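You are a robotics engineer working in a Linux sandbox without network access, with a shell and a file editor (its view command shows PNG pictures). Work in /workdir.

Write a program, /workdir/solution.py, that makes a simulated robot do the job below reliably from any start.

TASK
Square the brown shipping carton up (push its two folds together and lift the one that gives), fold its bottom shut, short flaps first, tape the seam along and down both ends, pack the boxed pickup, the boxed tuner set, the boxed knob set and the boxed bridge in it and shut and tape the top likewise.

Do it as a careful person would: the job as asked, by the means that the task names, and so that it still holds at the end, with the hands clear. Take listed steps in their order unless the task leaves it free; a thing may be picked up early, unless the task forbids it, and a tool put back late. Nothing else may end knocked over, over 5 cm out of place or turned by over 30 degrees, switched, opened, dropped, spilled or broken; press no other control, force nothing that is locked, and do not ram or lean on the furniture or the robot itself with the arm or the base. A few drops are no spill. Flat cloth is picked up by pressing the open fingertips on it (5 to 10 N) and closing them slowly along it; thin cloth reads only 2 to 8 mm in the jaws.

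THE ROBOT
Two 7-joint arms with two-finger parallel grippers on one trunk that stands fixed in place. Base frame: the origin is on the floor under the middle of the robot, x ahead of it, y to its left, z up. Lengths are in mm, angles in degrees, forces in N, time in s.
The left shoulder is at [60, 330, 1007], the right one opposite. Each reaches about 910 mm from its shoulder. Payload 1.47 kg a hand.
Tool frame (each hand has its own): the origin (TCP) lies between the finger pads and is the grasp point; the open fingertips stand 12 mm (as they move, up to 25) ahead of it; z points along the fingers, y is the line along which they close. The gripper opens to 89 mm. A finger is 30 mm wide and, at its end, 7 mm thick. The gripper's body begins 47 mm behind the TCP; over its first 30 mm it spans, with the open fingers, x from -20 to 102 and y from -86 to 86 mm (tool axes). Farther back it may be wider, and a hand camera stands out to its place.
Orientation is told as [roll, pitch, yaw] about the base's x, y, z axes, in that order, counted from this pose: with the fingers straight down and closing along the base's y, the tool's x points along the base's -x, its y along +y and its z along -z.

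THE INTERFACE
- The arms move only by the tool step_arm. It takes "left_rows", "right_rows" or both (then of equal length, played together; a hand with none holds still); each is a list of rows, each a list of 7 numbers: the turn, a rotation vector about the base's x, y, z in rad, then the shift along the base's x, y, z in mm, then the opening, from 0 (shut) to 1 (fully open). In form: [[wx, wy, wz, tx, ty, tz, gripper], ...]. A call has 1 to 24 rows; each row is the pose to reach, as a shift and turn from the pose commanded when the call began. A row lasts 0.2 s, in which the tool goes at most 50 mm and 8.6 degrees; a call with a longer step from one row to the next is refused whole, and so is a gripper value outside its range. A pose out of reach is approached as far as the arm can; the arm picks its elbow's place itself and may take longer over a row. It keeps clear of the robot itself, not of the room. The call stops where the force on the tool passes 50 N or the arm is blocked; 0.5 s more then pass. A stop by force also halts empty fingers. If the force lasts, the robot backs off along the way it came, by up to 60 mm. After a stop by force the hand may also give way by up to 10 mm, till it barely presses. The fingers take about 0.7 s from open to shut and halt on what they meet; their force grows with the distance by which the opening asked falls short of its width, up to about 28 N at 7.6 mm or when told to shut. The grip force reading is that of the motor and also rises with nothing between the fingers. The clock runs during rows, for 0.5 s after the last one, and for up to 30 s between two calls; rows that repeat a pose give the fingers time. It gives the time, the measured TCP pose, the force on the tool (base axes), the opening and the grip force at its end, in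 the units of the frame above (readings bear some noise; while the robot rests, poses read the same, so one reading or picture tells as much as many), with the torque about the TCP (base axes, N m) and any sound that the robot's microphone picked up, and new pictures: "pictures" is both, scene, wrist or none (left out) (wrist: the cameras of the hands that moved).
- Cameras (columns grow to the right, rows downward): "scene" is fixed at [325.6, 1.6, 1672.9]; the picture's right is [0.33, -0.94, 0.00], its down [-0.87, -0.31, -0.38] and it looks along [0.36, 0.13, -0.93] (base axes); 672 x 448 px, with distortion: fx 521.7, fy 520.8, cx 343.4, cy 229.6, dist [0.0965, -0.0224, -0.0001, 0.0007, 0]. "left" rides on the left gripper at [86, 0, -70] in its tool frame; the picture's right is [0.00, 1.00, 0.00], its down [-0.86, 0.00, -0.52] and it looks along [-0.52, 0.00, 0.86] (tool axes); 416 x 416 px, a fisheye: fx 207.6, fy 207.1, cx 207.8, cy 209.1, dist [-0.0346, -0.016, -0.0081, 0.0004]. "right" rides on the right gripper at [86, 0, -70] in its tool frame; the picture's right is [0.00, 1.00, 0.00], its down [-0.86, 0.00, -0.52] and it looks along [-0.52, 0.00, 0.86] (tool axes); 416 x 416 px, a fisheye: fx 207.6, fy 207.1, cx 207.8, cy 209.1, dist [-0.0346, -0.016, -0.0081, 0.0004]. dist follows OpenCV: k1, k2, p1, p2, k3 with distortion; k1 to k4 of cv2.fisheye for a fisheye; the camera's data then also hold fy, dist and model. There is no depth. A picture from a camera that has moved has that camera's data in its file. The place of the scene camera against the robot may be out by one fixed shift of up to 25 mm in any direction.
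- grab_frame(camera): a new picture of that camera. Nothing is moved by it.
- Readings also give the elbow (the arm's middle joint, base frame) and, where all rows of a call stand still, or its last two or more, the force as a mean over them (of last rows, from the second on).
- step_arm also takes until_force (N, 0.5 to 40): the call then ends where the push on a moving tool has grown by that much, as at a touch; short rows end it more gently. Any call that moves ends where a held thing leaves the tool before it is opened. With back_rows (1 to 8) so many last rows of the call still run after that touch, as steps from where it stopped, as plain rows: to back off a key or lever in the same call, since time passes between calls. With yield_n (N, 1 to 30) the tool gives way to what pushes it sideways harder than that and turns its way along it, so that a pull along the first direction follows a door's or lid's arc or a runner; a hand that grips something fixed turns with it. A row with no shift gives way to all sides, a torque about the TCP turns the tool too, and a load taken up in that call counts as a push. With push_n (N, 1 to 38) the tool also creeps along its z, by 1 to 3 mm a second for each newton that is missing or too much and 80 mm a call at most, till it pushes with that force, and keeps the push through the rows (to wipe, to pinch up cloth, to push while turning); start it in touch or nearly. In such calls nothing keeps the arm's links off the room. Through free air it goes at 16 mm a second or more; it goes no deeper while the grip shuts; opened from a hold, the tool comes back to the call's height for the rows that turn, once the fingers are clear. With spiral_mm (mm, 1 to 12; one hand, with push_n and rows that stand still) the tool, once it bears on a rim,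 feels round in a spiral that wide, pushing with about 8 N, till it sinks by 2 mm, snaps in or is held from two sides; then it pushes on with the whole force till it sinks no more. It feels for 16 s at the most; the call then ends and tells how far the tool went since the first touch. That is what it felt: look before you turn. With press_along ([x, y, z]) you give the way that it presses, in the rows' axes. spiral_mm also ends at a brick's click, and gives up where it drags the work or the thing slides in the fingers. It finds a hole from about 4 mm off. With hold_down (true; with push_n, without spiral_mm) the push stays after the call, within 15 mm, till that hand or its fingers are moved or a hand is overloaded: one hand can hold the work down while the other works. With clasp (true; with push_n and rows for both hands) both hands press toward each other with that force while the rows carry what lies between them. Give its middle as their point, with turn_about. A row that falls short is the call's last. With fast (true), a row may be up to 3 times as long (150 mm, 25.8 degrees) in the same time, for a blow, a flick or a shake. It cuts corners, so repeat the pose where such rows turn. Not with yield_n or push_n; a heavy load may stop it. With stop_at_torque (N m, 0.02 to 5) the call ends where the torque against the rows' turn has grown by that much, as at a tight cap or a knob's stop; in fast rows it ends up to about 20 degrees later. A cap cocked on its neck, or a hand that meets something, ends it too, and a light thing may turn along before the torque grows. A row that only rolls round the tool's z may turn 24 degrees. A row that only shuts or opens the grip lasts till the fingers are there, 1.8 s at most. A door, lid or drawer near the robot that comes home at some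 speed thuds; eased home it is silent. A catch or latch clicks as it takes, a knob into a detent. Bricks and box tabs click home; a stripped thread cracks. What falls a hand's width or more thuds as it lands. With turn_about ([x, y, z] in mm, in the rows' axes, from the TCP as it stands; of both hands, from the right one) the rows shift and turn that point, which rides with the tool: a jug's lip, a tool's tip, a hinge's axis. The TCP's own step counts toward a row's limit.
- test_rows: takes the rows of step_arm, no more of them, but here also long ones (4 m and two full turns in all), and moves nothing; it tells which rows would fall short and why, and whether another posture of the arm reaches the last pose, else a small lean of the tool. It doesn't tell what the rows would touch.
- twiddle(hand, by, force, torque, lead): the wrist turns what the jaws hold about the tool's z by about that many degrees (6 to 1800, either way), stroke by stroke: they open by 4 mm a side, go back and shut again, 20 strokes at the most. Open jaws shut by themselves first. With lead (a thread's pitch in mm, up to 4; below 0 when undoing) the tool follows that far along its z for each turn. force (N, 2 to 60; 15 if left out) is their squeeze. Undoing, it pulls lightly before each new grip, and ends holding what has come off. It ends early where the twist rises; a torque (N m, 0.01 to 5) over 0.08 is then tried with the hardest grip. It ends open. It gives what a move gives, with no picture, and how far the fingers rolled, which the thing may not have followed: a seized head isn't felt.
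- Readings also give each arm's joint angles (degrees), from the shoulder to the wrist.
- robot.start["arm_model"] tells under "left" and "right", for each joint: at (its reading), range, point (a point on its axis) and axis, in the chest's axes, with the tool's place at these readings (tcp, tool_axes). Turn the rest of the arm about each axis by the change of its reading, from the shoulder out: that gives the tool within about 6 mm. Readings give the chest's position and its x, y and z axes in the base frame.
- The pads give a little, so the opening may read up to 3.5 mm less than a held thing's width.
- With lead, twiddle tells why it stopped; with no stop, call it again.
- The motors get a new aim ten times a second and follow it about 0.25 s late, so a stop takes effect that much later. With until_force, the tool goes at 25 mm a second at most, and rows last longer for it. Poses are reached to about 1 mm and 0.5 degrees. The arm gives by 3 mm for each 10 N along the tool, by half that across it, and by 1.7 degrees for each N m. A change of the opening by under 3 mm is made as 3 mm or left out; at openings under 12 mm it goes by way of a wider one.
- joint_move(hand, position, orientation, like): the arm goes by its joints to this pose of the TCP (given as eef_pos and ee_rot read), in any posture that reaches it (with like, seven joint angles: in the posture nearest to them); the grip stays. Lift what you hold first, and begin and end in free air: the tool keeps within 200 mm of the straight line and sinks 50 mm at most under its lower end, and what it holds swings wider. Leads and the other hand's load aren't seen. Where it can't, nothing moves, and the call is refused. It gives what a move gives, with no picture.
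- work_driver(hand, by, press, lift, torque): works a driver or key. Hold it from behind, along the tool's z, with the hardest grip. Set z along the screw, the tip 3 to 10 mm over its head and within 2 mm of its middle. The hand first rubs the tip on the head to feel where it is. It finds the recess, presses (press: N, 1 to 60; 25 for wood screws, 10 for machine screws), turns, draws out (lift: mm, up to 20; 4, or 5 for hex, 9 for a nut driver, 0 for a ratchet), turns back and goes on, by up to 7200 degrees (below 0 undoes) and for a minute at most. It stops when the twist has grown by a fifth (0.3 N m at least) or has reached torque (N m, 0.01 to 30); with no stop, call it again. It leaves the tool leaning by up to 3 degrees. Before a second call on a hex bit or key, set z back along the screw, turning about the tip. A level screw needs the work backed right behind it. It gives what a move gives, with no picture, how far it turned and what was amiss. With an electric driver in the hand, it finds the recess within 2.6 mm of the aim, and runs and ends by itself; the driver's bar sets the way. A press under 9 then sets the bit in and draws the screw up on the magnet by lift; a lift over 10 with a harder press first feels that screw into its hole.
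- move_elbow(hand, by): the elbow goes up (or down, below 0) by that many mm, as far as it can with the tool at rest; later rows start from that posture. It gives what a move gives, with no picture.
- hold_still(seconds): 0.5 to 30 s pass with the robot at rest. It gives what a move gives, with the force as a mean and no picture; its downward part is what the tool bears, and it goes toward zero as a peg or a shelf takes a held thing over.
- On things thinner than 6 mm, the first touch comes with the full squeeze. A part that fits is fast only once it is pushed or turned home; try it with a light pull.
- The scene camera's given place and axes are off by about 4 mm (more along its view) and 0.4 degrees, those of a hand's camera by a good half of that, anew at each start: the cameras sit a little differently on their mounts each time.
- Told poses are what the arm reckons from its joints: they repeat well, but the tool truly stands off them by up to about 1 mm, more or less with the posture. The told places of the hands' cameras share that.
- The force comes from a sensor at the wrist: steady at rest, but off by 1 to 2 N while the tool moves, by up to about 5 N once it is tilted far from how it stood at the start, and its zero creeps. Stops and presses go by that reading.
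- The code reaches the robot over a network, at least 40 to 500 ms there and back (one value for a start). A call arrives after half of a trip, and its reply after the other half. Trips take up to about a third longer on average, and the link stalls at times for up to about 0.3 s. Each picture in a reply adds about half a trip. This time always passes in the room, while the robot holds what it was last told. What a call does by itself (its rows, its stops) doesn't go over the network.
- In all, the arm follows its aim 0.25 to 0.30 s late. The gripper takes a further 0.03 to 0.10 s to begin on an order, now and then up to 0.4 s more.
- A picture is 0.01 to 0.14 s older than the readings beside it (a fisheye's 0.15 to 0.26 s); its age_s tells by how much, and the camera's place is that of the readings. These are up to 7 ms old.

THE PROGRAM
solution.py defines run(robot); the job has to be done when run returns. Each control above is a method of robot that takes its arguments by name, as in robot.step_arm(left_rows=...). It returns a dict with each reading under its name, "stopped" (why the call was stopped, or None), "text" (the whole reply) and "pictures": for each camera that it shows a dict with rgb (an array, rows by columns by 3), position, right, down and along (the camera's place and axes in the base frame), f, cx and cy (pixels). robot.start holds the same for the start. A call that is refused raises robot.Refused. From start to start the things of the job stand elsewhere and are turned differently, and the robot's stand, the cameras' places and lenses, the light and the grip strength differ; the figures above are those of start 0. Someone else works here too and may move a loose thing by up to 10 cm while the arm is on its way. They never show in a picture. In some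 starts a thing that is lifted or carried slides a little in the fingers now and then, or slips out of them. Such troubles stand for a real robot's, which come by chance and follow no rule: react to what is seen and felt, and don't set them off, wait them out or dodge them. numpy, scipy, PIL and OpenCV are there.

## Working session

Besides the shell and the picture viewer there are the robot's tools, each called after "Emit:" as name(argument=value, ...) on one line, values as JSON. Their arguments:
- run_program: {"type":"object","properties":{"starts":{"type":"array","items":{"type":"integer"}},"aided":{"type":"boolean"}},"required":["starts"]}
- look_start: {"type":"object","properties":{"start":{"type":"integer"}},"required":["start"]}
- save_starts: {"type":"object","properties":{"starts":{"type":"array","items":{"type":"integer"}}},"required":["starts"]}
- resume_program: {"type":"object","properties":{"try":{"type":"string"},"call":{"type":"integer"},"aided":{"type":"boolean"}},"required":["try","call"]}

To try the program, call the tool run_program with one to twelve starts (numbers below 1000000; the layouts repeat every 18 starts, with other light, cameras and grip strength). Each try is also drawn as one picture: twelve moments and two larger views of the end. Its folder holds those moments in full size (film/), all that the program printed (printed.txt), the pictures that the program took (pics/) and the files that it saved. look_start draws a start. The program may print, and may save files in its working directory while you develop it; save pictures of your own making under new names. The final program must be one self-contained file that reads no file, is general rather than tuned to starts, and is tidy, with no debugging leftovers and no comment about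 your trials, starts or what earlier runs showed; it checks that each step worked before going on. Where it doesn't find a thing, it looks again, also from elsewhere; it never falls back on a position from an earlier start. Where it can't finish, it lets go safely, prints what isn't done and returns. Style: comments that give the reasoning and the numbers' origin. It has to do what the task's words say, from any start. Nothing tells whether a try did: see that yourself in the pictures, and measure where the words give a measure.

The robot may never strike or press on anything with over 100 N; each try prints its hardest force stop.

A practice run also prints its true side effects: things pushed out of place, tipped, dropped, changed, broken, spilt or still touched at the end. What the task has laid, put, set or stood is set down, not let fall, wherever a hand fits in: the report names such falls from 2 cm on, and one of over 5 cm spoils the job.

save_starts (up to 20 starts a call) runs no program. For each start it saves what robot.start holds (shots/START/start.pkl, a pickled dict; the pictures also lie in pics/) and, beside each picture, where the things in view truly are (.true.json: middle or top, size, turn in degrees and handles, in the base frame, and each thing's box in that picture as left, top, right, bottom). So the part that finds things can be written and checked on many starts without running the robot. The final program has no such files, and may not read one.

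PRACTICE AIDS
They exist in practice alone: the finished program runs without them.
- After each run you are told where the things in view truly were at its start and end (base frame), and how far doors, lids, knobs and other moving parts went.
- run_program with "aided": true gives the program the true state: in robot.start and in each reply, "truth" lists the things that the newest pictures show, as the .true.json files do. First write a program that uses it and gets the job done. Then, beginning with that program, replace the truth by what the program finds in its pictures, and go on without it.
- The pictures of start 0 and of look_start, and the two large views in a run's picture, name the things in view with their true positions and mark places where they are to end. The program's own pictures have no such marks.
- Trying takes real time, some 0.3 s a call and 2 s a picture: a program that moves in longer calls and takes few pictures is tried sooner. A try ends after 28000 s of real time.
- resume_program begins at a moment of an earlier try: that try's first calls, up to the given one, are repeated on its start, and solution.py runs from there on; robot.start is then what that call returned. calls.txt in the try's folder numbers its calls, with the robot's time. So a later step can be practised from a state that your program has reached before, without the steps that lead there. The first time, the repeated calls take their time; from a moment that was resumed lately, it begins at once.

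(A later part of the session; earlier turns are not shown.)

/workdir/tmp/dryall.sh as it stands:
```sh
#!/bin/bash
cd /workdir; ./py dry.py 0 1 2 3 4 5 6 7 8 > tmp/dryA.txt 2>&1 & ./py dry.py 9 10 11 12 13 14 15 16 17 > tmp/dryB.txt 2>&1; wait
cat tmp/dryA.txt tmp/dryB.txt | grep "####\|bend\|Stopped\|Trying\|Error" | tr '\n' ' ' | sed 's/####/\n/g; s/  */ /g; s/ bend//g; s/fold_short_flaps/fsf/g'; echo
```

```bash
cd /workdir && cat src/p4_run.py
```

```text
# ------------------------------------------------------------------ the job

# Places (x, y of the left hand, lean ahead) from which the two cameras together see the whole bench.
VIEWPOINTS = (520, 200, 0), (600, 150, 25), (560, 420, 25), (430, 300, 0)


def viewpoint(x, y, lean):
    return lambda side: Pose(np.array([x, y * side, 1060.0]), turn(Y, -lean) @ leaning(side * Y), 1.0)


def end_view(carton, end, hand):
    """A pose from which a camera sees the tape on an end wall."""
    out = HANDS[hand] * carton.u
    if end > 0:
        return within_reach(hand, Pose(carton.at(125, 0, LID + 60) + 70 * out, leaning(out + carton.e), 1.0))
    return Pose(carton.at(-195, 0, LID + 65), turn(carton.u, -25) @ leaning(out + 0.1 * carton.e), 1.0)


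class Job:
    """The steps in their order. Each is checked by sight, and tried again if it has not worked."""

    def __init__(self, robot):
        self.arms = Arms(robot)
        self.eyes = Eyes(robot, self.arms)
        self.gun = Gun(self.arms, self.eyes)
        self.bench, self.unseen = None, []
        self.flat = self.site = self.carton = None      # where the carton lies, where it is to stand, where it stands
        self.flaps, self.views = OPEN, []               # the last look at the standing carton
        self.levels = {1: FLOOR, -1: FLOOR}             # the top of the stack at each end
        self.grasp = self.seat = None                   # where the box in work was taken, and where it was left
        self.strips = 0                                 # strips laid on this seam without trouble
        self.retrying = False                           # whether the step in work has been tried before

    def steps(self):
        """(what, how, check) of each step."""
        def shutting(end):
            return [('fold the short %s flaps' % end, self.fold_short, partial(self.creased, ('far', 'near'), 36)),
                    ('fold the long %s flaps' % end, self.fold_long, partial(self.creased, ('left', 'right'), 28)),
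                    ('tape the %s' % end, self.tape, self.taped),
                    ('put the gun back', self.restore_gun, self.gun_at_home)]

        return [('square the carton up', self.square, self.stands), *shutting('bottom'),
                ('turn the carton over', self.turn_over, self.upright),
                *(('pack the ' + name, partial(self.pack, name), partial(self.packed, name)) for name in BOXES),
                *shutting('top')]

    def achieve(self, what, how, check):
        def attempt(action):
            try:
                return action()
            except Trouble as trouble:
                print('Trying to %s: %s.' % (what, trouble))
                self.let_go()
                self.survey()
                return False

        for tries in range(8):
            self.retrying = tries > 0
            attempt(how)
            if attempt(check):
                return
        raise Trouble('eight tries to %s failed' % what)

    def let_go(self):
        """Set down whatever is held, and take both hands up."""
        arms = self.arms
        for _ in range(3):
            try:
                if arms.clasping:
                    arms.clasping = False
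                    lowest = min(hand_outline(pose)[:, 2].min() for pose in arms.aim.values())
                    arms.move(mm=5, until=5, **{h: shifted(pose, min(0, TABLE + 3 - lowest) * Z) for h, pose in arms.aim.items()})
                    apart = 25 * unit((arms.aim['left'].p - arms.aim['right'].p) * (1, 1, 0))
                    arms.move(mm=6, **{h: shifted(arms.aim[h], side * apart) for h, side in HANDS.items()})
                if arms.holding['right'] == 'gun':
                    self.gun.put_back() if self.gun.seat else self.gun.release()
                for hand in HANDS:
                    if arms.holding[hand]:
                        return_box(arms, hand, self.grasp)
                # A hand draws back along its fingers, unless it bears on the carton and would drag that along.
                arms.move(mm=8, **{h: shifted(pose, 25 * (Z if arms.force(h)[2] > 6 else -pose.R[:, 2]))
                                   for h, pose in arms.aim.items() if pose.p[2] < 1000})
                self.rise()
                return
            except Trouble as trouble:
                print('Letting go: %s.' % trouble)

    # Looking

    def rise(self):
        height = (self.carton.c[2] if self.carton else ON_FLAPS) + LONG_RISE + LONG_FLAP + 40
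        self.arms.move(**{h: over(h, pose, height) for h, pose in self.arms.aim.items() if pose.p[2] < height - 1})

    def travel(self, pose):
        """Both hands go up over the flaps, and on to `pose(side)`."""
        def go():
            self.rise()
            arms.move(**{h: arms.swing(h, pose(side)) for h, side in HANDS.items()})

        arms = self.arms
        try:
            go()
            wound = [hand for hand in HANDS if arms.folded_over(hand)]
        except FellShort:       # a joint is at its limit
            wound = HANDS
        if wound:
            self.unwind(wound)
            go()
        for hand in HANDS:
            arms.reset_posture(hand)

    def unwind(self, hands):
        """Only a move by joints gets to a quite different posture. It swings wide, so it is made out at the side."""
        for hand in hands:
            pose, aside = self.arms.aim[hand], shifted(viewpoint(400, 450, 0)(HANDS[hand]), 90 * Z)
            with contextlib.suppress(FellShort):
                self.arms.move(**{hand: [pose._replace(p=np.array([*aside.p[:2], z])) for z in (max(pose.p[2], TABLE + 130), aside.p[2])]})
            self.arms.joint_move(hand, aside)

    def wake(self):
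        first = viewpoint(*VIEWPOINTS[0])
        for hand, side in HANDS.items():
            self.arms.joint_move(hand, first(side))
        self.arms.both(first)
        for hand in HANDS:
            self.eyes.calibrate(hand)
        self.survey()
        self.need(*self.unseen)
        self.gun.home = self.bench.gun

    def survey(self):
        """Find all that lies on the bench, from one viewpoint after another as long as something is missing."""
        views = []
        standing = [self.carton.corners(HALF_LONG, HALF_WIDE, LONG_RISE + LONG_FLAP)] if self.carton else []
        self.unseen = ['gun', *(self.bench.boxes if self.bench else BOXES), *(() if self.carton else ['carton'])]
        for point in VIEWPOINTS:
            self.travel(viewpoint(*point))
            views += self.eyes.views(standing)
            self.bench = self.bench or find_bench(views)
            if self.bench:
                # Glare in one view spoils its blend with the others, so the newest two are also tried alone.
                # A doubtful match counts only once all the views are in.
                for some, least in ((views[-2:], 0.65), (views, 0.6 if point is VIEWPOINTS[-1] else 0.65)):
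                    self.unseen = [name for name in self.unseen if not self.spot(name, some, self.bench.area, least)]
                self.unseen += self.bench.mistaken(self.unseen)
            if not self.unseen:
                return

    def spot(self, name, views, area, least=0.65):
        """Look for a thing in an area, and note and tell where it is seen. `least` is the score asked of a box."""
        bench = self.bench
        if name == 'carton':
            seen = find_flat(views, area, self.flat)
            self.flat = seen or self.flat
        elif name == 'gun':
            seen = find_gun(views, area, bench.gun)
            bench.gun = seen or bench.gun
        else:
            # The dark floor beyond the table's edges would pass for the black box.
            area = np.maximum(area[0], np.add(bench.area[0], 25)), area[1]
            seen = find_box(views, area, name, bench.gun, bench.boxes[name], bool(self.grasp), least)
            bench.boxes[name] = seen or bench.boxes[name]
        return seen

    def need(self, *names):
        missing = [name for name in names if name in self.unseen]
        if missing:
            raise Unseen('not to be seen: ' + ', '.join(missing))

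    def approach(self, name, last, radius, **stops):
        """Go down to a thing, looking at each stop, since someone may move it. Tells just where it is."""
        for poses in zip(*stops.values()):
            self.arms.move(**dict(zip(stops, poses)))
            # From close up the hand's shade dulls the edges, but a match counts only at the thing's last place.
            seen = self.spot(name, [self.eyes.view(hand) for hand in stops], around(last, radius), 0.5)
            if not seen or seen.off(last) > 12:
                raise Trouble('the %s is no longer where it was' % name)
        return seen

    def look(self, *states):
        """Look at the standing carton from both sides, or else from above; its flaps may be in these states."""
        last = self.carton
        for pose in (lambda side: Pose(last.at(0, 100 * side, 215), leaning(side * last.u, 25), 1.0),
                     viewpoint(*VIEWPOINTS[0])):
            self.travel(pose)
            if self.see(self.eyes.views(), *states):
                return
        raise Unseen('the carton is not to be seen as it should stand')

    def see(self, views, *states):
        found = find_carton(views, self.carton, states)
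        if found:
            (self.carton, self.flaps), self.views = found, views
        return bool(found)

    def bends(self, names):
        return [flap_angle(self.views, self.carton, self.flaps, name) for name in names]

    # The carton

    def square(self):
        arms = self.arms
        if self.carton:     # only the check was cut short
            return
        for _ in range(5):
            self.need('carton')
            self.site = None
            mirror = 1 if self.flat.e[0] > 0 else -1
            flat = Place(*self.flat.c, wrap(self.flat.yaw, 180))
            site = self.bench.taping_place(ON_FLAPS)
            goal = self.bench.squaring_place(flat, mirror, site)
            stop = on_top if goal.off(flat) > 1 else beside_fold
            seen = self.approach('carton', self.flat, 300, **{h: [on_top(flat, side, 85)] for h, side in HANDS.items()})
            flat = Place(*seen.c, wrap(seen.yaw, 180))
            arms.both(lambda side: [stop(flat, side, 85), stop(flat, side, 22)])
            if stop is beside_fold:
                self.site = site
                square_up(arms, flat, mirror, site)
                return
            slide_flat(arms, flat, goal)
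            self.survey()
        raise Trouble('it does not slide to where the fingers have room')

    def stands(self):
        if not self.site:
            return False
        self.carton = self.site
        try:
            self.look(OPEN)
        except Unseen:
            self.carton = None
            raise
        return True

    def fold_short(self):
        if self.carton.c[2] < ON_FLAPS - 1:
            self.site = self.bench.taping_place(UPRIGHT, self.carton)
            self.shift(self.site)
        self.look(OPEN, HALF_FOLDED)
        # Over a stack, a flap can go past flat only until its edge comes down on the box.
        deepest = {end: min(125, 94 + math.degrees(math.asin(min(1, (CEILING - level) / SHORT_FLAP))))
                   for end, level in self.levels.items()}
        fold_short_flaps(self.arms, self.carton, deepest)

    def fold_long(self):
        self.strips = 0
        fold_long_flaps(self.arms, self.carton, self.bends(('left', 'right')) if self.retrying else (0, 0))

    def creased(self, names, least):
        self.look(OPEN, HALF_FOLDED, FOLDED)
        return min(self.bends(names)) > least

    def turn_over(self):
        self.look(SHUT)
        turn_over(self.arms, self.carton, self.site)
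        self.carton = self.site.raised(UPRIGHT)

    def upright(self):
        if self.carton.c[2] > UPRIGHT + 1:
            return False
        self.look(OPEN)
        return True

    def shift(self, goal):
        if goal is not self.carton:
            self.look(self.flaps)
            slide_carton(self.arms, self.carton, goal)
            self.carton = goal
            self.look(self.flaps)

    # The tape

    def ready_gun(self):
        """A gun that has fallen is first laid as the hand needs it."""
        for _ in range(3):
            self.need('gun')
            if self.bench.gun_is_ready(self.carton):
                return
            arms, way = self.arms, self.bench.way_to_gun(self.carton)
            if not way:
                break
            grasp, goal = way
            self.rise()
            self.park('left')
            arms.move(right=arms.swing('right', over('right', grasp, max(CARRY_HEIGHT, arms.aim['right'].p[2]))))
            arms.reset_posture('right')
            arms.move(mm=25, right=[shifted(grasp, -k * grasp.R[:, 2]) for k in (90, 50)])
            self.gun.relay(grasp, self.bench.gun, goal)
            self.survey()
        raise Trouble('the gun lies where the hand cannot take it')

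    def fetch_gun(self):
        arms, place = self.arms, self.bench.gun
        above = Pose(place.at(30, 0, 150), leaning(place.e), 0.55)
        arms.move(right=[Pose(above.p + 100 * Z, leaning(place.e - place.u), 0.55), above])
        arms.reset_posture('right')
        place = self.approach('gun', place, 240, right=[above, shifted(gun_grasp(place), 65 * Z)])
        arms.move(right=shifted(gun_grasp(place), 50 * Z))
        self.gun.take(place)

    def return_gun(self):
        self.gun.put_back()
        if not self.spot('gun', [self.eyes.view('right')], around(self.gun.home, 240)):
            raise Trouble('the gun is not where it was laid')

    def gun_at_home(self):
        gun, home = self.bench.gun, self.gun.home
        return 'gun' not in self.unseen and max(norm(gun.at(*corner) - home.at(*corner)) for corner in ((-100, 0), (100, 80))) < 30

    def restore_gun(self):
        if not self.gun_at_home():
            self.ready_gun()
            self.fetch_gun()
            self.return_gun()

    def tape(self):
        self.ready_gun()
        self.look(FOLDED, SHUT)
        if self.carton.off(self.site) > 20:     # folding alone moves it by under 10 mm
            self.shift(self.site)
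        hold_shut(self.arms, self.carton)
        if not self.see(self.eyes.views(), SHUT):
            raise Trouble('the flaps are not shut under the hand')
        self.fetch_gun()
        self.gun.tape(self.carton)
        self.strips += 1
        self.return_gun()

    def taped(self):
        self.look(FOLDED, SHUT)
        carton = self.carton
        if self.flaps is not SHUT or not tape_shows(self.views, carton.at(-100, 0, LID), carton.at(100, 0, LID), carton.u):
            return False
        hands = min((dict(zip((1, -1), order)) for order in itertools.permutations(HANDS)),
                    key=lambda hands: sum(strain(hand, end_view(carton, end, hand)) for end, hand in hands.items()))
        self.arms.move(**{hand: self.arms.swing(hand, end_view(carton, end, hand)) for end, hand in hands.items()})
        ends = [tape_shows([self.eyes.view(hand)], *(carton.at(end * HALF_LONG, 0, LID - down) for down in (6, 38)), carton.u)
                for end, hand in hands.items()]
        # In the walls' shade the tape can be too faint to see. Two strips laid by feel will do then.
        return all(ends) or self.strips > 1

    # The boxes

    def park(self, hand):
        """A hand makes room for the other, and keeps the carton in view."""
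        side = HANDS[hand]
        pose = Pose(self.carton.at(-60, 230 * side, 230), leaning(side * self.carton.u, 20), 1.0)
        if norm(pose.p - self.arms.aim[hand].p) > 30:
            self.arms.move(**{hand: self.arms.swing(hand, pose)})

    def fetch(self, name):
        """Grasp a box and lift it, after making room for the hand if need be. Tells which hand has it."""
        arms, bench = self.arms, self.bench
        for _ in range(10):
            self.need(name)
            box, way = bench.boxes[name], bench.way_to(name, self.carton)
            if not way:
                goal = bench.packing_place(name, self.carton)
                if not goal:
                    break
                self.shift(goal)
                continue
            hand, pose, pulled = way
            self.park(OTHER[hand])
            arms.move(**{hand: arms.swing(hand, over(hand, pose))})
            seen = self.approach(name, box, 130, **{hand: [over(hand, pose, TABLE + 150), shifted(pose, 33 * Z)]})
            if seen.size[1] != box.size[1]:     # from afar it seemed to lie on another face
                self.rise()
                continue
            pose = moved_with(pose, box, seen)
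            arms.move(**{hand: shifted(pose, 28 * Z)})
            if not pulled:
                self.grasp = pose
                grasp_box(arms, hand, seen, pose)
                return hand
            slide_box(arms, hand, pose, pulled)
            if not self.spot(name, [self.eyes.view(hand)], around(seen, 290)):
                self.survey()
        raise Trouble('no hand gets at it')

    def stow(self, hand, box):
        """Set a held box on its own stack or, if something is in the way there, wherever the flaps will shut over it."""
        arms, own = self.arms, BOXES[box.name][1]
        for end, lenient in ((own, False), (own, True), (-own, True)):
            level = self.levels[end]
            arms.move(**{hand: arms.swing(hand, over(hand, stack_pose(self.carton, box.size, end, level, 14)))})
            held = arms.pose(hand)
            load = held.p + np.array(list(itertools.product((-HAND_BACK, 45), (-28, 28), (8, 50)))) @ held.R.T
            if not self.see(self.eyes.views([load]), OPEN):
                raise Unseen('the carton is not to be seen')
            level = set_box(arms, hand, box, self.carton, end, level, CEILING - 4 - level - box.size[2] if lenient else 14)
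            if level:
                return end, level
        raise Trouble('something in the carton is in its way')

    def pack(self, name):
        hand = self.fetch(name)
        try:
            self.seat = (hand, *self.stow(hand, self.bench.boxes[name]))
        except Dropped as drop:
            self.survey()
            if name in self.unseen and self.carton.gap(drop.where[None], HALF_LONG, HALF_WIDE) < 30:
                self.seat = hand, BOXES[name][1], self.levels[BOXES[name][1]]
            raise

    def packed(self, name):
        """The box shows where it was set, or it was last over the carton and is nowhere on the bench."""
        if not self.seat:
            return False
        (hand, end, level), box, self.seat = self.seat, self.bench.boxes[name], None
        views = self.eyes.views()
        self.see(views, OPEN)
        pose = stack_pose(self.carton, box.size, end, level, 2)
        x, y, _ = pose.p + (box.size[0] / 2 - HAND_BACK) * pose.R[:, 0]
        guesses = (box.at_place(Place(x, y, level + box.size[2] / 2, bearing(pose.R[:, 0]) + half)) for half in (0, 180))
        if best_of((fit_box([views[hand == 'right']], guess, 15, 15) for guess in guesses), 0.62):
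            self.levels[end] = level + box.size[2]
        else:
            self.survey()
            if name not in self.unseen:
                return False
        self.grasp = None
        del self.bench.boxes[name]
        return True


def run(robot):
    job = Job(robot)
    to_do = job.steps()
    try:
        job.wake()
        while to_do:
            job.achieve(*to_do[0])
            del to_do[0]
    except Trouble as trouble:
        print('Stopped: %s. Not done: %s.' % (trouble, '; '.join(step[0] for step in to_do)))
    job.let_go()
```

```bash
cd /workdir && sed -n 1,330p src/p3_steps.py
```

```text
# ------------------------------------------------------------------ the carton

def press(arms, hand, normal, force, free, stiffness, limit=12):
    """Go on against a surface until it pushes back with about `force`.

    `free` is the force read in free air. Tells how far the hand had to go.
    """
    gone = 0.0
    for _ in range(3 + limit // 4):
        missing = force - (arms.force(hand) - free) @ normal
        if abs(missing) < 0.25 * force:
            return gone
        step = float(np.clip(missing / stiffness, -4, 4))
        gone += step
        if abs(gone) > limit:
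            break
        arms.move(**{hand: shifted(arms.aim[hand], -step * normal)})
    raise Trouble('the %s hand does not feel the surface where it was seen' % hand)


def on_top(flat, side, height):
    return tips(flat.at(0, 110 * side, height), leaning(side * flat.u), 0.7)


def beside_fold(flat, side, height):
    return tips(flat.at(0, (FLAT_WIDE + 8) * side, height), leaning(side * flat.u), 0.7, -PAD)


def slide_flat(arms, flat, goal):
    """Press on the flat carton's walls and take it along: pads grip twice as well as the table."""
    # Along the line in which they close, the fingers give and creep by about 10 mm.
    goal = Place(*(goal.c + np.clip((goal.c - flat.c) @ flat.e, -10, 10) * flat.e), goal.yaw)
    free = {h: arms.force(h) for h in HANDS}
    arms.both(lambda s: on_top(flat, s, 2 * BOARD), mm=6)
    for h in HANDS:
        press(arms, h, Z, 7, free[h], 3)
    height = {side: arms.aim[h].p[2] - tip_length(0.7) - TABLE for h, side in HANDS.items()}
    arms.both(lambda s: [on_top(flat.towards(goal, k / 4), s, height[s]) for k in range(1, 5)], mm=10, degrees=2)
    arms.both(lambda s: on_top(goal, s, 60), mm=15)


def clasp(place, pitch, half):
    """Fingertips on both long walls, `half` from the middle, the hands pitched about u."""
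    def pose(side):
        # Leaning out by 35 degrees clears the flaps. Pitched back, a hand also has to lean out
        # further than its shoulder lies, or it comes in line with its forearm and the wrist locks.
        out = side * place.u
        reach = from_shoulder('left' if side > 0 else 'right', place.c)
        most = np.clip(bearing((reach @ place.e, -reach @ out)) + 2, 35, 58)
        R = leaning(out, np.interp(pitch, [-25, 0], [most, 35]), up=cos(pitch) * Z + sin(pitch) * place.e)
        return tips(place.c + half * out, R, 0.7, edge=-PAD)
    return pose


SQUEEZE = HALF_WIDE - 5     # the arms' give makes 5 mm about 10 N, ten times the carton's weight
TURN_HEIGHT = TABLE + 175   # the flaps' corners swing 165 round the middle of the walls


def pitches(back_at, ahead_at):
    """(strain, pitch back, pitch ahead) for a quarter turn between two places.

    Pitched back too far, a hand comes in line with its forearm; pitched ahead
    too far, it is out of reach.
    """
    def cost(back):
        return sum(strain(hand, clasp(place, pitch, SQUEEZE)(side)) for hand, side in HANDS.items()
                   for place, pitch in ((back_at, back), (ahead_at, back + 90))) + 0.01 * abs(back + 25)
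    return min((cost(back), back, back + 90) for back in range(-50, -4, 5))


def lying_place(flat, mirror):
    """Where squaring up leaves the carton, on a short wall."""
    return Place(*flat.at(0, 25 * mirror, HALF_LONG), flat.yaw)


def quarter_turn(arms, start, goal, first, last):
    """Clasp the carton at `start`, lift it, pitch it and set it down at `goal`."""
    def through(steps, **speed):
        arms.both(lambda s: [clasp(*step)(s) for step in steps], **speed)

    arms.lift_elbows()
    through([(start, first, SQUEEZE)], mm=4)
    arms.clasping = True
    carried = [(start.towards(goal, k / 15).raised(TURN_HEIGHT + 30 * sin(12 * k)), first + (last - first) * k / 15,
                SQUEEZE) for k in range(16)]
    through(carried + [(goal.raised(goal.c[2] + 12), last, SQUEEZE)], mm=20)
    down = goal.raised(goal.c[2] - 3)
    through([(down, last, SQUEEZE)], mm=4)
    arms.clasping = False
    through([(down, last, HALF_WIDE + 6), (down, last, HALF_WIDE + 25)], mm=7)


def square_up(arms, flat, mirror, goal):
    """Open the flat carton to a tube and stand it at `goal`, bottom up.

    `mirror` is 1 where the short panel on top lies to the left, else -1.
    The carton is a four-bar linkage. Pushed together, both folds rise round the
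    crease beneath. Its creases keep only about 0.6 of a bend, so they are bent
    on to 135 degrees before the tube is rolled on to a short wall.
    """
    u = mirror * flat.u

    def folds(opened, tilt, squeeze, sink, long_lean, short_lean, shift):
        crease = flat.c + (shift - 30) * u + 3 * Z
        give = 3 * min(1, opened / 60) - squeeze
        long = crease + 210 * (cos(tilt) * u + sin(tilt) * Z) + give * u
        short = crease + 150 * (sin(opened - tilt) * Z - cos(opened - tilt) * u) - give * u
        long[2] = max(long[2] - sink / 3, TABLE + 2)
        short[2] = max(short[2] - sink, TABLE + 2 + 2 * PAD * sin(short_lean))
        return {mirror: tips(long, leaning(u, long_lean), 0.7, -PAD),
                -mirror: tips(short, leaning(-u, short_lean), 0.7, -PAD)}

    def through(stages, **speed):
        arms.both(lambda s: [folds(*stage)[s] for stage in stages], **speed)

    def span():
        return norm(arms.pose('left').p - arms.pose('right').p)

    def push():
        return (arms.force('left') - arms.force('right')) @ flat.u / 2

    arms.lift_elbows()
    if arms.both(lambda s: beside_fold(flat, s, 2), mm=5, until=6):
        raise Trouble('a finger came down on something beside the folds')
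    # Lying flat, the linkage is near its dead point. It starts to give, slowly, at about 30 N
    # once the folds are free to rise. If it only comes up as a plank, it is laid down and
    # taken afresh: pushed harder in the air, it would snap open and hit the table.
    arms.clasping = True
    for force in (35, 39, 41):
        squeeze = 17
        for _ in range(5):
            through([(0, 0, squeeze, 0, 0, 0, 0)], mm=5)
            if push() > force - 1.5:
                break
            squeeze += min(4, (force + 1 - push()) / 2)     # a millimetre a side adds about 2 N
        flat_span = span()
        through([(opened, opened * 5 / 12, squeeze, 0, 0, 0, 0) for opened in (3, 6, 6, 6, 6, 6, 8, 10, 12, 12, 12, 15, 18)])
        if push() < 10:                     # this far open, it still pushes back with over 20 N
            arms.clasping = False
            raise Trouble('the folds slipped out of the fingers')
        if span() < flat_span - 2.2:        # half of what 18 degrees make
            break
        through([(0, 0, give, 0, 0, 0, 0) for give in (10, -6)], mm=6)
    else:
        raise Trouble('the folds did not give')
    through([(24, 10, squeeze - 4, 0, 0, 0, 0)] * 4)
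    through([(30, 12.5, 10, 3, 0, 0, 0), (36, 15, 5, 6, 0, 0, 0),
             (42, 18, 3, 7, 0, 0, 0), (60, 26, 2, 8, 4, 4, 15), (75, 33, 2, 9, 8, 8, 30), (90, 41, 2, 10, 12, 12, 50),
             (105, 50, 2, 10, 12, 12, 70), (120, 59, 2, 10, 12, 12, 90), (135, 68, 2, 10, 12, 12, 110),
             (137, 69, 2, 10, 12, 12, 110)], mm=20, degrees=4)
    through([(135, 76, 2, 10, 12, 22, 120), (126, 82, 2, 10, 12, 28, 125), (116, 87, 2, 10, 12, 32, 130)],
            mm=20, degrees=4)
    through([(108, 89, 2, 10, 12, 32, 130), (100, 90, 2, 10, 12, 32, 130), (95, 90, 2, 10, 12, 32, 130)],
            mm=20, degrees=4)
    # The upper fingers rest in the groove of their corner. Leaning by more than
    # their angle of friction (under 45 degrees), they slide out of it and down the wall.
    through([(95, 90, 2, 10, lean, 32, 130) for lean in (28, 44, 60)], degrees=6)
    through([(95, 90, 2, 55, 60, 32, 130)], mm=4)
    # It would sag the way it came, so the hand on that side stays while the other moves up.
    free = 'right' if mirror == 1 else 'left'
    arms.move(mm=4, **{free: shifted(arms.aim[free], 15 * Z - 25 * u)})
    arms.lift_elbows()
    lying = lying_place(flat, mirror)
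    first, last = pitches(*(lying, goal)[::mirror])[1:][::mirror]
    steps = [(60, 0.2, 82, 100), (40, 0.45, 81, 100), (20, 0.7, 80, 95), (0, 1, 80, 90)]
    arms.both(lambda s: [clasp(lying.raised(lying.c[2] + up), share * first, guard if s == mirror else other)(s)
                         for up, share, guard, other in steps], mm=20, degrees=5)
    quarter_turn(arms, lying, goal, first, last)


def turn_over(arms, carton, goal):
    """Two quarter turns, holding the walls 20 mm from their middle towards the open top.

    That keeps the hands above the gun and the boxes when the carton stands low.
    """
    _, last, first = pitches(goal, carton)
    lying = Place(*goal.at(-30)[:2], TABLE + HALF_LONG, goal.yaw)
    for start, end in ((carton.raised(ON_FLAPS - 20), lying), (lying, goal.raised(UPRIGHT + 20))):
        arms.both(lambda s: [clasp(start.raised(start.c[2] + 70), 20, HALF_WIDE + 40)(s),
                             clasp(start, first, HALF_WIDE + 12)(s)], mm=25)
        quarter_turn(arms, start, end, first, last)
    # Rising while still pitched back, a hand would come in line with its forearm.
    arms.both(clasp(end.raised(end.c[2] + 70), 10, HALF_WIDE + 40), mm=25)


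def slide_carton(arms, carton, goal):
    """Clasp the standing carton and slide it over the table."""
    start, end = (place.raised(carton.c[2] + 20) for place in (carton, goal))
    arms.both(lambda s: [clasp(start.raised(start.c[2] + 150), 0, HALF_WIDE + 40)(s),
                         clasp(start, 0, HALF_WIDE + 12)(s)], mm=25)
    arms.both(clasp(start, 0, SQUEEZE), mm=4)
    arms.both(lambda s: [clasp(start.towards(end, k / 3), 0, SQUEEZE)(s) for k in (1, 2, 3)], mm=12, degrees=3)
    arms.both(lambda s: [clasp(end, 0, HALF_WIDE + off)(s) for off in (6, 25)], mm=7)


def on_flap(carton, out, hinge, rise_, angle, along):
    """A point on the outside of a flap bent in by `angle`, and the normal there."""
    normal = cos(angle) * out + sin(angle) * Z
    point = carton.c + hinge * out + rise_ * Z + along * (cos(angle) * Z - sin(angle) * out)
    return point + BOARD / 2 * normal, normal


def end_hands(carton):
    """The hand for each end of the carton: the far one goes to the nearer arm."""
    return {1: 'left', -1: 'right'} if carton.c[1] > 0 else {1: 'right', -1: 'left'}


def fold_short_flaps(arms, carton, deepest):
    """Bend in one short flap and then the other, the free hand backing the light carton.

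    They keep about half of a bend, so they go well past flat. The fingers sweep the
    whole arc from upright, which meets a flap from outside however far it is bent.
    """
    hands = end_hands(carton)
    # Both lean back, for reach and to miss each other; the near one as far as its flap lets it.
    backing = {1: leaning(carton.e, -8), -1: leaning(carton.e, -45)}

    def flap(end, angle, along, off=0):
        point, normal = on_flap(carton, end * carton.e, SHORT_HINGE, SHORT_RISE, angle, along)
        R = leaning(carton.e, -15)
        if end < 0:     # 7 degrees towards its own arm is all that the long flaps leave room for
            R = turn(carton.e, -7 * HANDS[hands[end]]) @ leaning(carton.e, np.interp(angle, [80, 125], [-48, -25]))
        return touching(point + off * normal, normal, R, 0.0)

    def wall(end, off, up=0):
        return touching(carton.at(end * (HALF_LONG + off), 0, 30 + up), end * carton.e, backing[end], 0.0)

    def aside(end, pose):
        return shifted(pose, 110 * HANDS[hands[end]] * carton.u)

    def fold(end):
        arms.move(mm=12, **{hands[end]: [flap(end, a, 62) for a in np.linspace(0, 60, 8)]})
        # From here on the push is mostly downward. The way back follows the same arc,
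        # because going straight up would drag the carton along.
        way = [flap(end, a, 62 - (a - 60) / 10) for a in np.linspace(60, deepest[end], 8)]
        arms.move(mm=12, **{hands[end]: way + way[-1:] * 3, hands[-end]: wall(-end, 30)})
        arms.move(mm=20, **{hands[end]: way[::-2] + [flap(end, 40, 62), flap(end, 10, 80, 10)]})

    first = flap(1, 0, 62, 18)
    arms.move(**{hands[1]: [aside(1, flap(1, 0, 115, 20)), shifted(first, 25 * Z), first],
                 hands[-1]: [aside(-1, wall(-1, 50, 130)), wall(-1, 30, 30), wall(-1, 12)]})
    arms.move(mm=6, **{hands[-1]: wall(-1, 1)})
    fold(1)
    arms.move(mm=25, **{hands[1]: [wall(1, 18, 50), wall(1, 12)],
                        hands[-1]: [flap(-1, 0, 40, 35), flap(-1, 0, 62, 15)]})
    arms.move(mm=6, **{hands[1]: wall(1, 2)})
    fold(-1)
    arms.move(**{hands[end]: aside(end, flap(end, 0, 115, 20)) for end in (1, -1)})


def fold_long_flaps(arms, carton, starts):
    """Crease the long flaps one after the other while the short ones are held down."""
    def edge(side, angle, up):
        point, _ = on_flap(carton, side * carton.u, LONG_HINGE, LONG_RISE, angle, LONG_FLAP)
        return tips(point + up * Z, leaning(side * carton.u, 15 + max(0, angle) * 2 / 3), 0.7, edge=-4)

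    def face(side, angle, along, off=0):
        point, normal = on_flap(carton, side * carton.u, LONG_HINGE, LONG_RISE, angle, along)
        return touching(point + off * normal, normal, leaning(side * carton.u, 45), 0.7)

    def crease(hand, start):
        # Pushed on its face, the flap would shove the light carton away. Pressed
        # on its top edge, it folds with little push to the side.
        side = HANDS[hand]
        angles = np.linspace(start, max(45, start), 12)
        arms.move(mm=12, **{hand: [edge(side, start, 6)] + [edge(side, angle, -3.5) for angle in angles]})
        arms.move(mm=12, **{hand: [face(side, *step) for step in ((55, 66), (65, 60), (75, 56), (85, 54), (95, 54))]})

    def over_short_flaps(height):
        return tips(carton.at(0, 32, SHORT_RISE + height), leaning(carton.u), 1.0)

    arms.move(left=[over_short_flaps(130), over_short_flaps(60)],
              right=[edge(-1, starts[1], 60), edge(-1, starts[1], 20)])
    arms.move(mm=10, left=over_short_flaps(2))
    crease('right', starts[1])
    # The right flap now holds the short ones, and the right hand the carton.
    arms.move(left=[over_short_flaps(115), edge(1, starts[0], 40), edge(1, starts[0], 20)])
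    crease('left', starts[0])
    arms.both(lambda s: [face(s, angle, 54) for angle in (75, 60, 45, 30)] + [face(s, 20, 90, 50)], mm=20)


def holding_pose(carton, height):
    """A finger over each long flap at the near end, 30 mm from the seam.

    The hand leans away to the near left, which leaves the far half to the gun.
    """
    return tips(carton.at(-57, 0, LID + height), leaning(turn(Z, 129) @ carton.e, 45), 1.0, edge=PAD)


def hold_shut(arms, carton):
    """The left hand holds both long flaps down."""
    above = holding_pose(carton, 70)
    # Leaning sideways first keeps the hand out of line with its forearm, where the wrist is singular.
    arms.move(left=[Pose(above.p + 40 * Z, leaning(carton.u, 45)), above])
    free = arms.force('left')
    arms.move(mm=10, left=holding_pose(carton, -5))
    press(arms, 'left', Z, 13, free, 2)


# ------------------------------------------------------------------ the gun

# The gun's pitch: the angle from the seam ahead of it (towards the robot) up to
# its handle. The blade meets the surface under the roller from 47 degrees on
# where the roller runs down a wall, so it passes the near wall at less.
FAR_PITCH, NEAR_PITCH = 102, 35
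# The gun is heavy, rolls when it falls and lives by the table's edge, so
# it is carried low: with its roller 12 mm over the highest box.
LOW = TABLE + 36 + 12 + ROLLER_RADIUS


def gun_pose(roller, e, pitch):
    """The pose of a gun that stands on edge with its roller's middle at `roller`."""
    x = cos(pitch) * e - sin(pitch) * Z
    R = axes(np.cross(Z, e), x)
    return Pose(roller - R @ ROLLER, R)


def gun_grasp(place):
    return Pose(place.c + 2 * Z, leaning(place.e), 0.55)


class Gun:
    """The tape gun, from when the right hand takes it until it is put back."""

    def __init__(self, arms, eyes):
        self.arms, self.eyes = arms, eyes
        self.home = None        # where it was first found
        self.seat = None        # its pose in the tool frame; None while it is only shifted
```

```bash
cd /workdir && sed -n 330,600p src/p3_steps.py; tmp/dryall.sh
```

```text
        self.seat = None        # its pose in the tool frame; None while it is only shifted
        self.carton = None      # what it is working on

    def move(self, poses, **speed):
        """Move the gun, rather than the hand, through the poses."""
        turns = [pose.R @ self.seat.R.T for pose in poses]
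        self.arms.move(right=[Pose(pose.p - R @ self.seat.p, R) for pose, R in zip(poses, turns)], **speed)

    def check_seat(self, most=math.inf):
        """See how it now sits in the jaws; its roller may have strayed by `most` mm."""
        # The roll is out of the camera's sight only if the grip is near the handle's end.
        self.seat = self.eyes.gun_seat(self.seat) or Pose(85 * X, np.eye(3))
        if norm(self.seat.p + self.seat.R @ ROLLER - ROLLER) > most:
            raise Trouble('the gun has slid in the jaws')

    @staticmethod
    def rolling_up(place):
        """From lying to upright. Lifted flat, its weight would swing it down in the
        jaws, so it is first rolled up on the table over the rim of its roller."""
        pivot = place.at(0, -ROLLER[1] - ROLLER_RADIUS, -GUN_HALF - 2)
        rolled = [Pose(pivot + turn(place.e, a) @ (place.c - pivot), turn(place.e, a) @ leaning(place.e))
                  for a in (0, 5, 15, 25, 35, 45, 55, 70)]
        return rolled[:-1] + [Pose(rolled[-2].p + 30 * Z, rolled[-1].R), gun_pose(place.raised(LOW).at(105, -10), place.e, 40)]

    def grasp(self, pose):
        arms = self.arms
        if arms.move(mm=5, until=6, right=pose):
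            raise Trouble('the fingers came down on the gun')
        arms.grip('right', 0.0)
        if abs(arms.width('right') - 2 * HANDLE_HALF + 2) > 3:
            arms.grip('right', pose.grip)
            raise Trouble("the jaws did not find the gun's handle")
        arms.holding['right'] = 'gun'
        self.seat = self.carton = None

    def release(self):
        self.arms.holding['right'] = None
        self.arms.grip('right', 0.55)
        self.arms.move(right=shifted(self.arms.aim['right'], 120 * Z))

    def take(self, place):
        self.grasp(gun_grasp(place))
        self.seat = Pose(2 * Z, np.eye(3))
        self.move(self.rolling_up(place)[1:], mm=25, degrees=5)
        self.check_seat(18)

    def put_back(self):
        if self.carton:
            self.lift_off()
        way = self.rolling_up(self.home)[::-1]
        self.move(way[:1], mm=30, degrees=6)
        self.check_seat()
        self.move(way[1:], mm=20, degrees=5)
        self.release()

    def lift_off(self):
        """From anywhere along the strip: off the carton, and down at its right."""
        hand, carton = self.arms.aim['right'], self.carton
        gun = Pose(hand.p + hand.R @ self.seat.p, hand.R @ self.seat.R)
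        along, _, up = (gun.p + gun.R @ ROLLER - carton.c) @ carton.R
        gun = shifted(gun, 18 * np.sign(along) * (abs(along) > HALF_LONG - 10) * carton.e)
        self.move([gun], mm=6)
        if along > HALF_LONG - 10:
            way = [shifted(gun, max(0, LOW - carton.c[2] - up) * Z), gun_pose(carton.raised(LOW).at(150, -150), carton.e, 75)]
        else:
            way = [shifted(gun, max(0, LID + 32 - up) * Z), gun_pose(carton.at(0, -130, LID + 32), carton.e, 45),
                   gun_pose(carton.raised(LOW).at(40, -155), carton.e, 45)]
        with contextlib.suppress(FellShort):        # short of the last pose, it is still clear of the carton
            self.move(way, mm=30, degrees=6)
        self.carton = None

    def relay(self, grasp, start, goal):
        """Take the lying gun just over the table from one place to another, round the side that the wrist allows."""
        def pose(share, turned, up):
            R = turn(Z, share * turned)
            return Pose(start.towards(goal, share).at(z=up) + R @ (grasp.p - start.c), R @ grasp.R)

        def heading(pose):
            return twist('right', pose) + bearing(from_shoulder('right', pose.p))

        self.grasp(grasp)
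        turned = heading(pose(1, goal.yaw - start.yaw, 0)) - heading(grasp)
        self.arms.move(mm=15, degrees=4, right=[pose(k / 8, turned, 10) for k in range(9)] + [pose(1, turned, 0)])
        self.release()

    def tape(self, carton):
        """One strip: up the far wall, along the seam, down the near wall, cut."""
        arms, e = self.arms, carton.e
        error = np.zeros(3)     # what the roller felt: where the carton is, against where it was seen

        def roller(along, up, pitch, facing, force):
            """The roller on the carton at (along, up), where its surface is turned by
            `facing` from the far wall's (0) over the top's (90) to the near wall's (180)."""
            normal = cos(facing) * e + sin(facing) * Z
            pose = gun_pose(carton.at(along, 0, up) + ROLLER_RADIUS * normal + error, e, pitch)
            # Arm and grip give at the roller: 1.6 N/mm along the gun and 0.59 across
            # it, and the gun's own weight lowers it by up to 3 mm.
            x, y = pose.R[:, 0], pose.R[:, 1]
            return shifted(pose, -force * (x * (normal @ x) / 1.6 + y * (normal @ y) / 0.59) - 3 * cos(pitch) * y)

        def feel(facing, pitch, force, limit=12):
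            """Press on with this force. On the top that corrects the height, elsewhere the place along the seam."""
            normal = cos(facing) * e + sin(facing) * Z
            across = sin(pitch + facing) ** 2
            gone = press(arms, 'right', normal, force, free, 1 / (across / 0.59 + (1 - across) / 1.6), limit)
            error[:] -= gone * (Z if facing == 90 else e / cos(facing))

        def behind(aside, height):
            return touching(carton.at(50, aside, top + height), Z, leaning(carton.u, 30), 0.6)

        top, foot = LID, LID - 50
        self.move([gun_pose(carton.raised(LOW).at(150, -150), e, 75), gun_pose(carton.raised(LOW).at(140, -20), e, 95)],
                  mm=30, degrees=6)
        self.carton = carton
        self.check_seat(18)
        self.move([roller(HALF_LONG + 14, foot, FAR_PITCH, 0, 0)], mm=20)
        self.check_seat(18)
        free = arms.force('right')
        # The tape takes from about 4 N on. Across the gun, 6.5 N would pry the jaws open.
        self.move([roller(HALF_LONG, foot, FAR_PITCH, 0, 5.6)], mm=4)
        feel(0, FAR_PITCH, 5.6)
        self.move([roller(HALF_LONG, top - 8, 100, 0, 5.6)], mm=8)
        if 'rip' not in arms.heard:
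            raise Trouble('no tape came off the roll')
        self.move([roller(HALF_LONG, top - 2, 100, 0, 5)]
                  + [roller(HALF_LONG - 1, top, 100 - f / 3, f, 5 + f / 60) for f in range(15, 91, 15)]
                  + [roller(35, top, 64, 90, 6.5)], mm=8, degrees=4)
        self.check_seat(45)
        feel(90, 64, 6.5)
        # The tape now holds the flaps. The left hand makes way for the gun and then
        # holds the carton behind it, on the seam, so that the roller can't turn it.
        held = arms.aim['left']
        arms.move(left=[shifted(held, 40 * Z + 20 * carton.u), shifted(held, 50 * Z + 110 * carton.u), behind(130, 50)])
        self.move([roller(-30, top, 52, 90, 6), roller(-90, top, 42, 90, 5.5)], mm=10, degrees=4)
        arms.move(left=[behind(8, 30), behind(8, 12)])
        unloaded = arms.force('left')
        arms.move(mm=5, left=behind(8, -6))
        press(arms, 'left', Z, 15, unloaded, 2.5)
        feel(90, 42, 5.5)
        # Pushed up, the roller gives way towards the top, so under load it would hang on
        # the near edge. It goes round ever more lightly, and presses on again just below.
        self.move([roller(1 - HALF_LONG, top, 45 - facing / 18, facing, force)
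                   for facing, force in ((90, 5), (105, 4), (120, 3), (135, 2), (150, 1), (165, 0))]
                  + [roller(-HALF_LONG - 3, top - 5, NEAR_PITCH, 180, 0)], mm=5, degrees=4)
        # The carton may give way here, so both pushes are set afresh on the way down.
        for up in (top - 8, top - 29, foot):
            self.move([roller(-HALF_LONG, up, NEAR_PITCH, 180, 6.2)], mm=6)
            press(arms, 'left', Z, 15, unloaded, 2.5)
            feel(180, NEAR_PITCH, 6.2, 28)
        for pitch in (48, 55, 60, 65):
            self.move([roller(-HALF_LONG, foot, pitch, 180, 5.5)], degrees=3)
            if 'snap' in arms.heard:
                break
        else:
            raise Trouble('the blade did not cut the tape')
        self.lift_off()
        arms.move(left=behind(60, 80))


# ------------------------------------------------------------------ the boxes

GRIP_DEPTH = 15     # the knuckles of a hand that sets a box on the floor are then level with the hinges
HAND_BACK = 60      # a box's end sticks out this far behind the fingers, just beyond the hand's back
INSIDE_LONG = HALF_LONG - BOARD
CEILING = UPRIGHT + SHORT_RISE - BOARD / 2      # the underside of the shut short flaps
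CARRY_HEIGHT = 1000.0


def slide_box(arms, hand, first, last):
    """Press on a box's top and take it along."""
    free = arms.force(hand)
    arms.move(mm=5, **{hand: shifted(first, -2 * Z)})
    press(arms, hand, Z, 6, free, 2.2)
    arms.move(mm=12, **{hand: shifted(arms.aim[hand], last.p - first.p)})
    arms.move(**{hand: [shifted(last, 20 * Z), over(hand, last)]})


def over(hand, pose, height=CARRY_HEIGHT):
    return within_reach(hand, shifted(pose, (height - pose.p[2]) * Z))


def grasp_box(arms, hand, box, grasp):
    wide = box.size[1]
    if arms.move(mm=5, until=5, **{hand: grasp}):
        raise Trouble('the fingers came down on the ' + box.name)
    arms.grip(hand, (wide - 5.5) / JAWS)        # about 20 N, which spares the thin card
    if abs(arms.width(hand) - wide) > 3.5:
        arms.grip(hand, grasp.grip)
        raise Trouble('the jaws did not find the ' + box.name)
    arms.holding[hand] = box.name
    lifted = Pose(grasp.p, grasp.R)
    arms.move(mm=25, **{hand: [shifted(lifted, 60 * Z), over(hand, lifted)]})


def return_box(arms, hand, grasp):
    """Set a held box down where it was taken."""
    held = Pose(grasp.p, grasp.R)
    arms.move(**{hand: over(hand, arms.aim[hand])})
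    arms.move(**{hand: arms.swing(hand, over(hand, held)) + [shifted(held, 40 * Z)]})
    arms.move(mm=5, until=5, **{hand: shifted(held, -3 * Z)})
    arms.holding[hand] = None
    arms.grip(hand, grasp.grip)


def stack_pose(carton, size, end, level, gap):
    """The hand's pose that sets a box on `level`, `gap` from the wall at that end.

    The camera is over the carton's middle. Between the rigid walls the knuckles
    let the jaws open to 54 mm, and to 57 with the hand 14 degrees askew, which
    the 52 mm pickup needs to come free.
    """
    _, wide, high = size
    skew = 14 if wide > 51 else 0
    point = carton.at(end * (INSIDE_LONG - gap - HAND_BACK * cos(skew) - wide / 2 * sin(skew)))
    point[2] = level + high - GRIP_DEPTH
    R = leaning(turn(Z, skew) @ (-end * carton.e))
    return Pose(tips(point, R, wide / JAWS).p, R)


def entry_pose(seat, level):
    """Over the seat, with the box 12 mm above the open flaps."""
    return shifted(seat, (UPRIGHT + LONG_RISE + LONG_FLAP + 12 - level) * Z)


def set_box(arms, hand, box, carton, end, level, slack):
    """Lower the box until it is borne, at most `slack` over `level`, and let go.

    Tells on what level it rests, or None if it met something higher up and is still held.
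    """
    wide = box.size[1]
    clear = stack_pose(carton, box.size, end, level, 14)
    # The two lower boxes leave 10 mm between them only if each lies against its end
    # wall. So each is moved up to the wall, which at worst pushes the carton a little.
    seat = stack_pose(carton, box.size, end, level, -2 if level < FLOOR + 10 else 5)
    arms.move(mm=20, **{hand: entry_pose(clear, level)})
    if not arms.move(mm=8, until=6, **{hand: shifted(clear, max(FLOOR + 50 - level, 15) * Z)}):
        arms.move(mm=5, **{hand: shifted(seat, max(FLOOR + 46 - level, 12) * Z)})
        arms.move(mm=5, until=6, **{hand: shifted(seat, -12 * Z)})
    short = arms.pose(hand).p[2] - seat.p[2]
    if short > slack:
        arms.move(mm=15, **{hand: entry_pose(arms.aim[hand], level + short)})
        return None
    arms.holding[hand] = None
    arms.grip(hand, (wide + 3.3) / JAWS)
    arms.move(mm=8, **{hand: shifted(arms.aim[hand], 24 * Z)})
    # Once the fingers are over the box they shut, which draws the knuckles in from the flaps.
    arms.grip(hand, min(0.3, (wide - 8) / JAWS))
    if arms.width(hand) > wide - 5:
        arms.holding[hand] = box.name
        raise Trouble('the %s came up with the fingers' % box.name)
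    arms.move(mm=20, **{hand: [shifted(arms.aim[hand], -14 * end * carton.e + 20 * Z), over(hand, clear)]})
    # Up to 14 mm come from the box sitting lower in the jaws, not from what it rests on.
    return level + short * (short > 14)

 start 0 
 start 1 
 start 2 ! hold_shut l -5 27 72 ! tape l -2 21 61 
 start 3 ! square_up r 6 35 94 
 start 4 
 start 5 ! hold_shut l 5 19 110 ! tape l 6 20 104 
 start 6 ! fsf l -9 91 -16 ! fold l -17 91 -18 
 start 7 
 start 8 
 start 9 
 start 10 
 start 11 ! fsf l -11 95 -9 ! fold l -18 96 -11 ! go l 6 19 -8 
 start 12 ! fsf l -10 89 -30 ! fold l -18 90 -31 ! go l 10 8 -31 
 start 13 
 start 14 
 start 16 ! hold_shut l 8 6 80 ! fsf l 1 82 -48 ! fold l -8 103 -48 ! go l 8 25 -41 ! tape l 9 7 96 
 start 17 
```

```bash
cd /workdir && grep -n "start 15" -A6 tmp/dryB.txt | head -30; grep -c . tmp/dryB.txt; ls shots | tr '\n' ' ' | head -c 600; ./mka.sh src/p9_dev.py && wc -l solution.py
```

```text
57
0 1 10 11 12 13 14 15 16 17 2 200 201 202 203 204 205 206 207 208 209 210 211 212 213 214 215 216 217 218 219 220 221 222 223 224 225 226 227 228 229 230 231 232 233 234 235 236 237 238 239 240 241 242 243 244 245 246 247 248 249 250 251 252 253 254 255 256 257 258 259 3 4 5 6 7 8 9 built
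2281 solution.py
```

```bash
cd /workdir && cat tmp/dryB.txt | tail -32 | cut -c1-200; ./py dry.py 15 2>&1 | tail -8 | cut -c1-200
```

```text
    ! tape:1647 r 5 j4 0 1 [3, -54, 56, 176, 154, 74, 0]
    ! tape:1651 r 5 j4 0 3 [2, -53, 54, 176, 152, 75, 2]
    ! go l bend 10 8 -31
    ! tape:1642 r 4 j4 0 1 [9, -40, 50, 177, 156, 74, -16]
#### start 13
    site (450, 70) turned -6 time 468 calls 226
#### start 14
    flat (495, 108) turned -23 -> (495, 108) turned -3
    pull knob set left [-30.  52.   0.]
    site (450, 100) turned -6 time 510 calls 244
15 incomplete
#### start 16
    flat (629, -177) turned -4 -> (579, -167) turned 1
    pull tuner set left [-45.  78.   0.]
    pull tuner set left [-45.  78.   0.]
    pull knob set right [-56. -21.   0.]
    pull bridge right [-23.  19.   0.]
    site (550, -50) turned -6 time 520 calls 261
    ! hold_shut l bend 8 6 80
    ! fold_short_flaps l bend 1 82 -48
    ! fold l bend -8 103 -48
    ! go l bend 8 25 -41
    ! tape l bend 9 7 96
#### start 17
    flat (573, -7) turned -18 -> (543, -7) turned 2
    pull tuner set left [-69.  58.   0.]
    pull knob set left [-16.  89.   0.]
    pull knob set left [-16.  89.   0.]
    pull bridge right [-56. -21.   0.]
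    site (550, 30) turned -6 time 512 calls 259
    ! square:1970 r gun 6
    ! square_up:1296 r gun 6
15 incomplete
```

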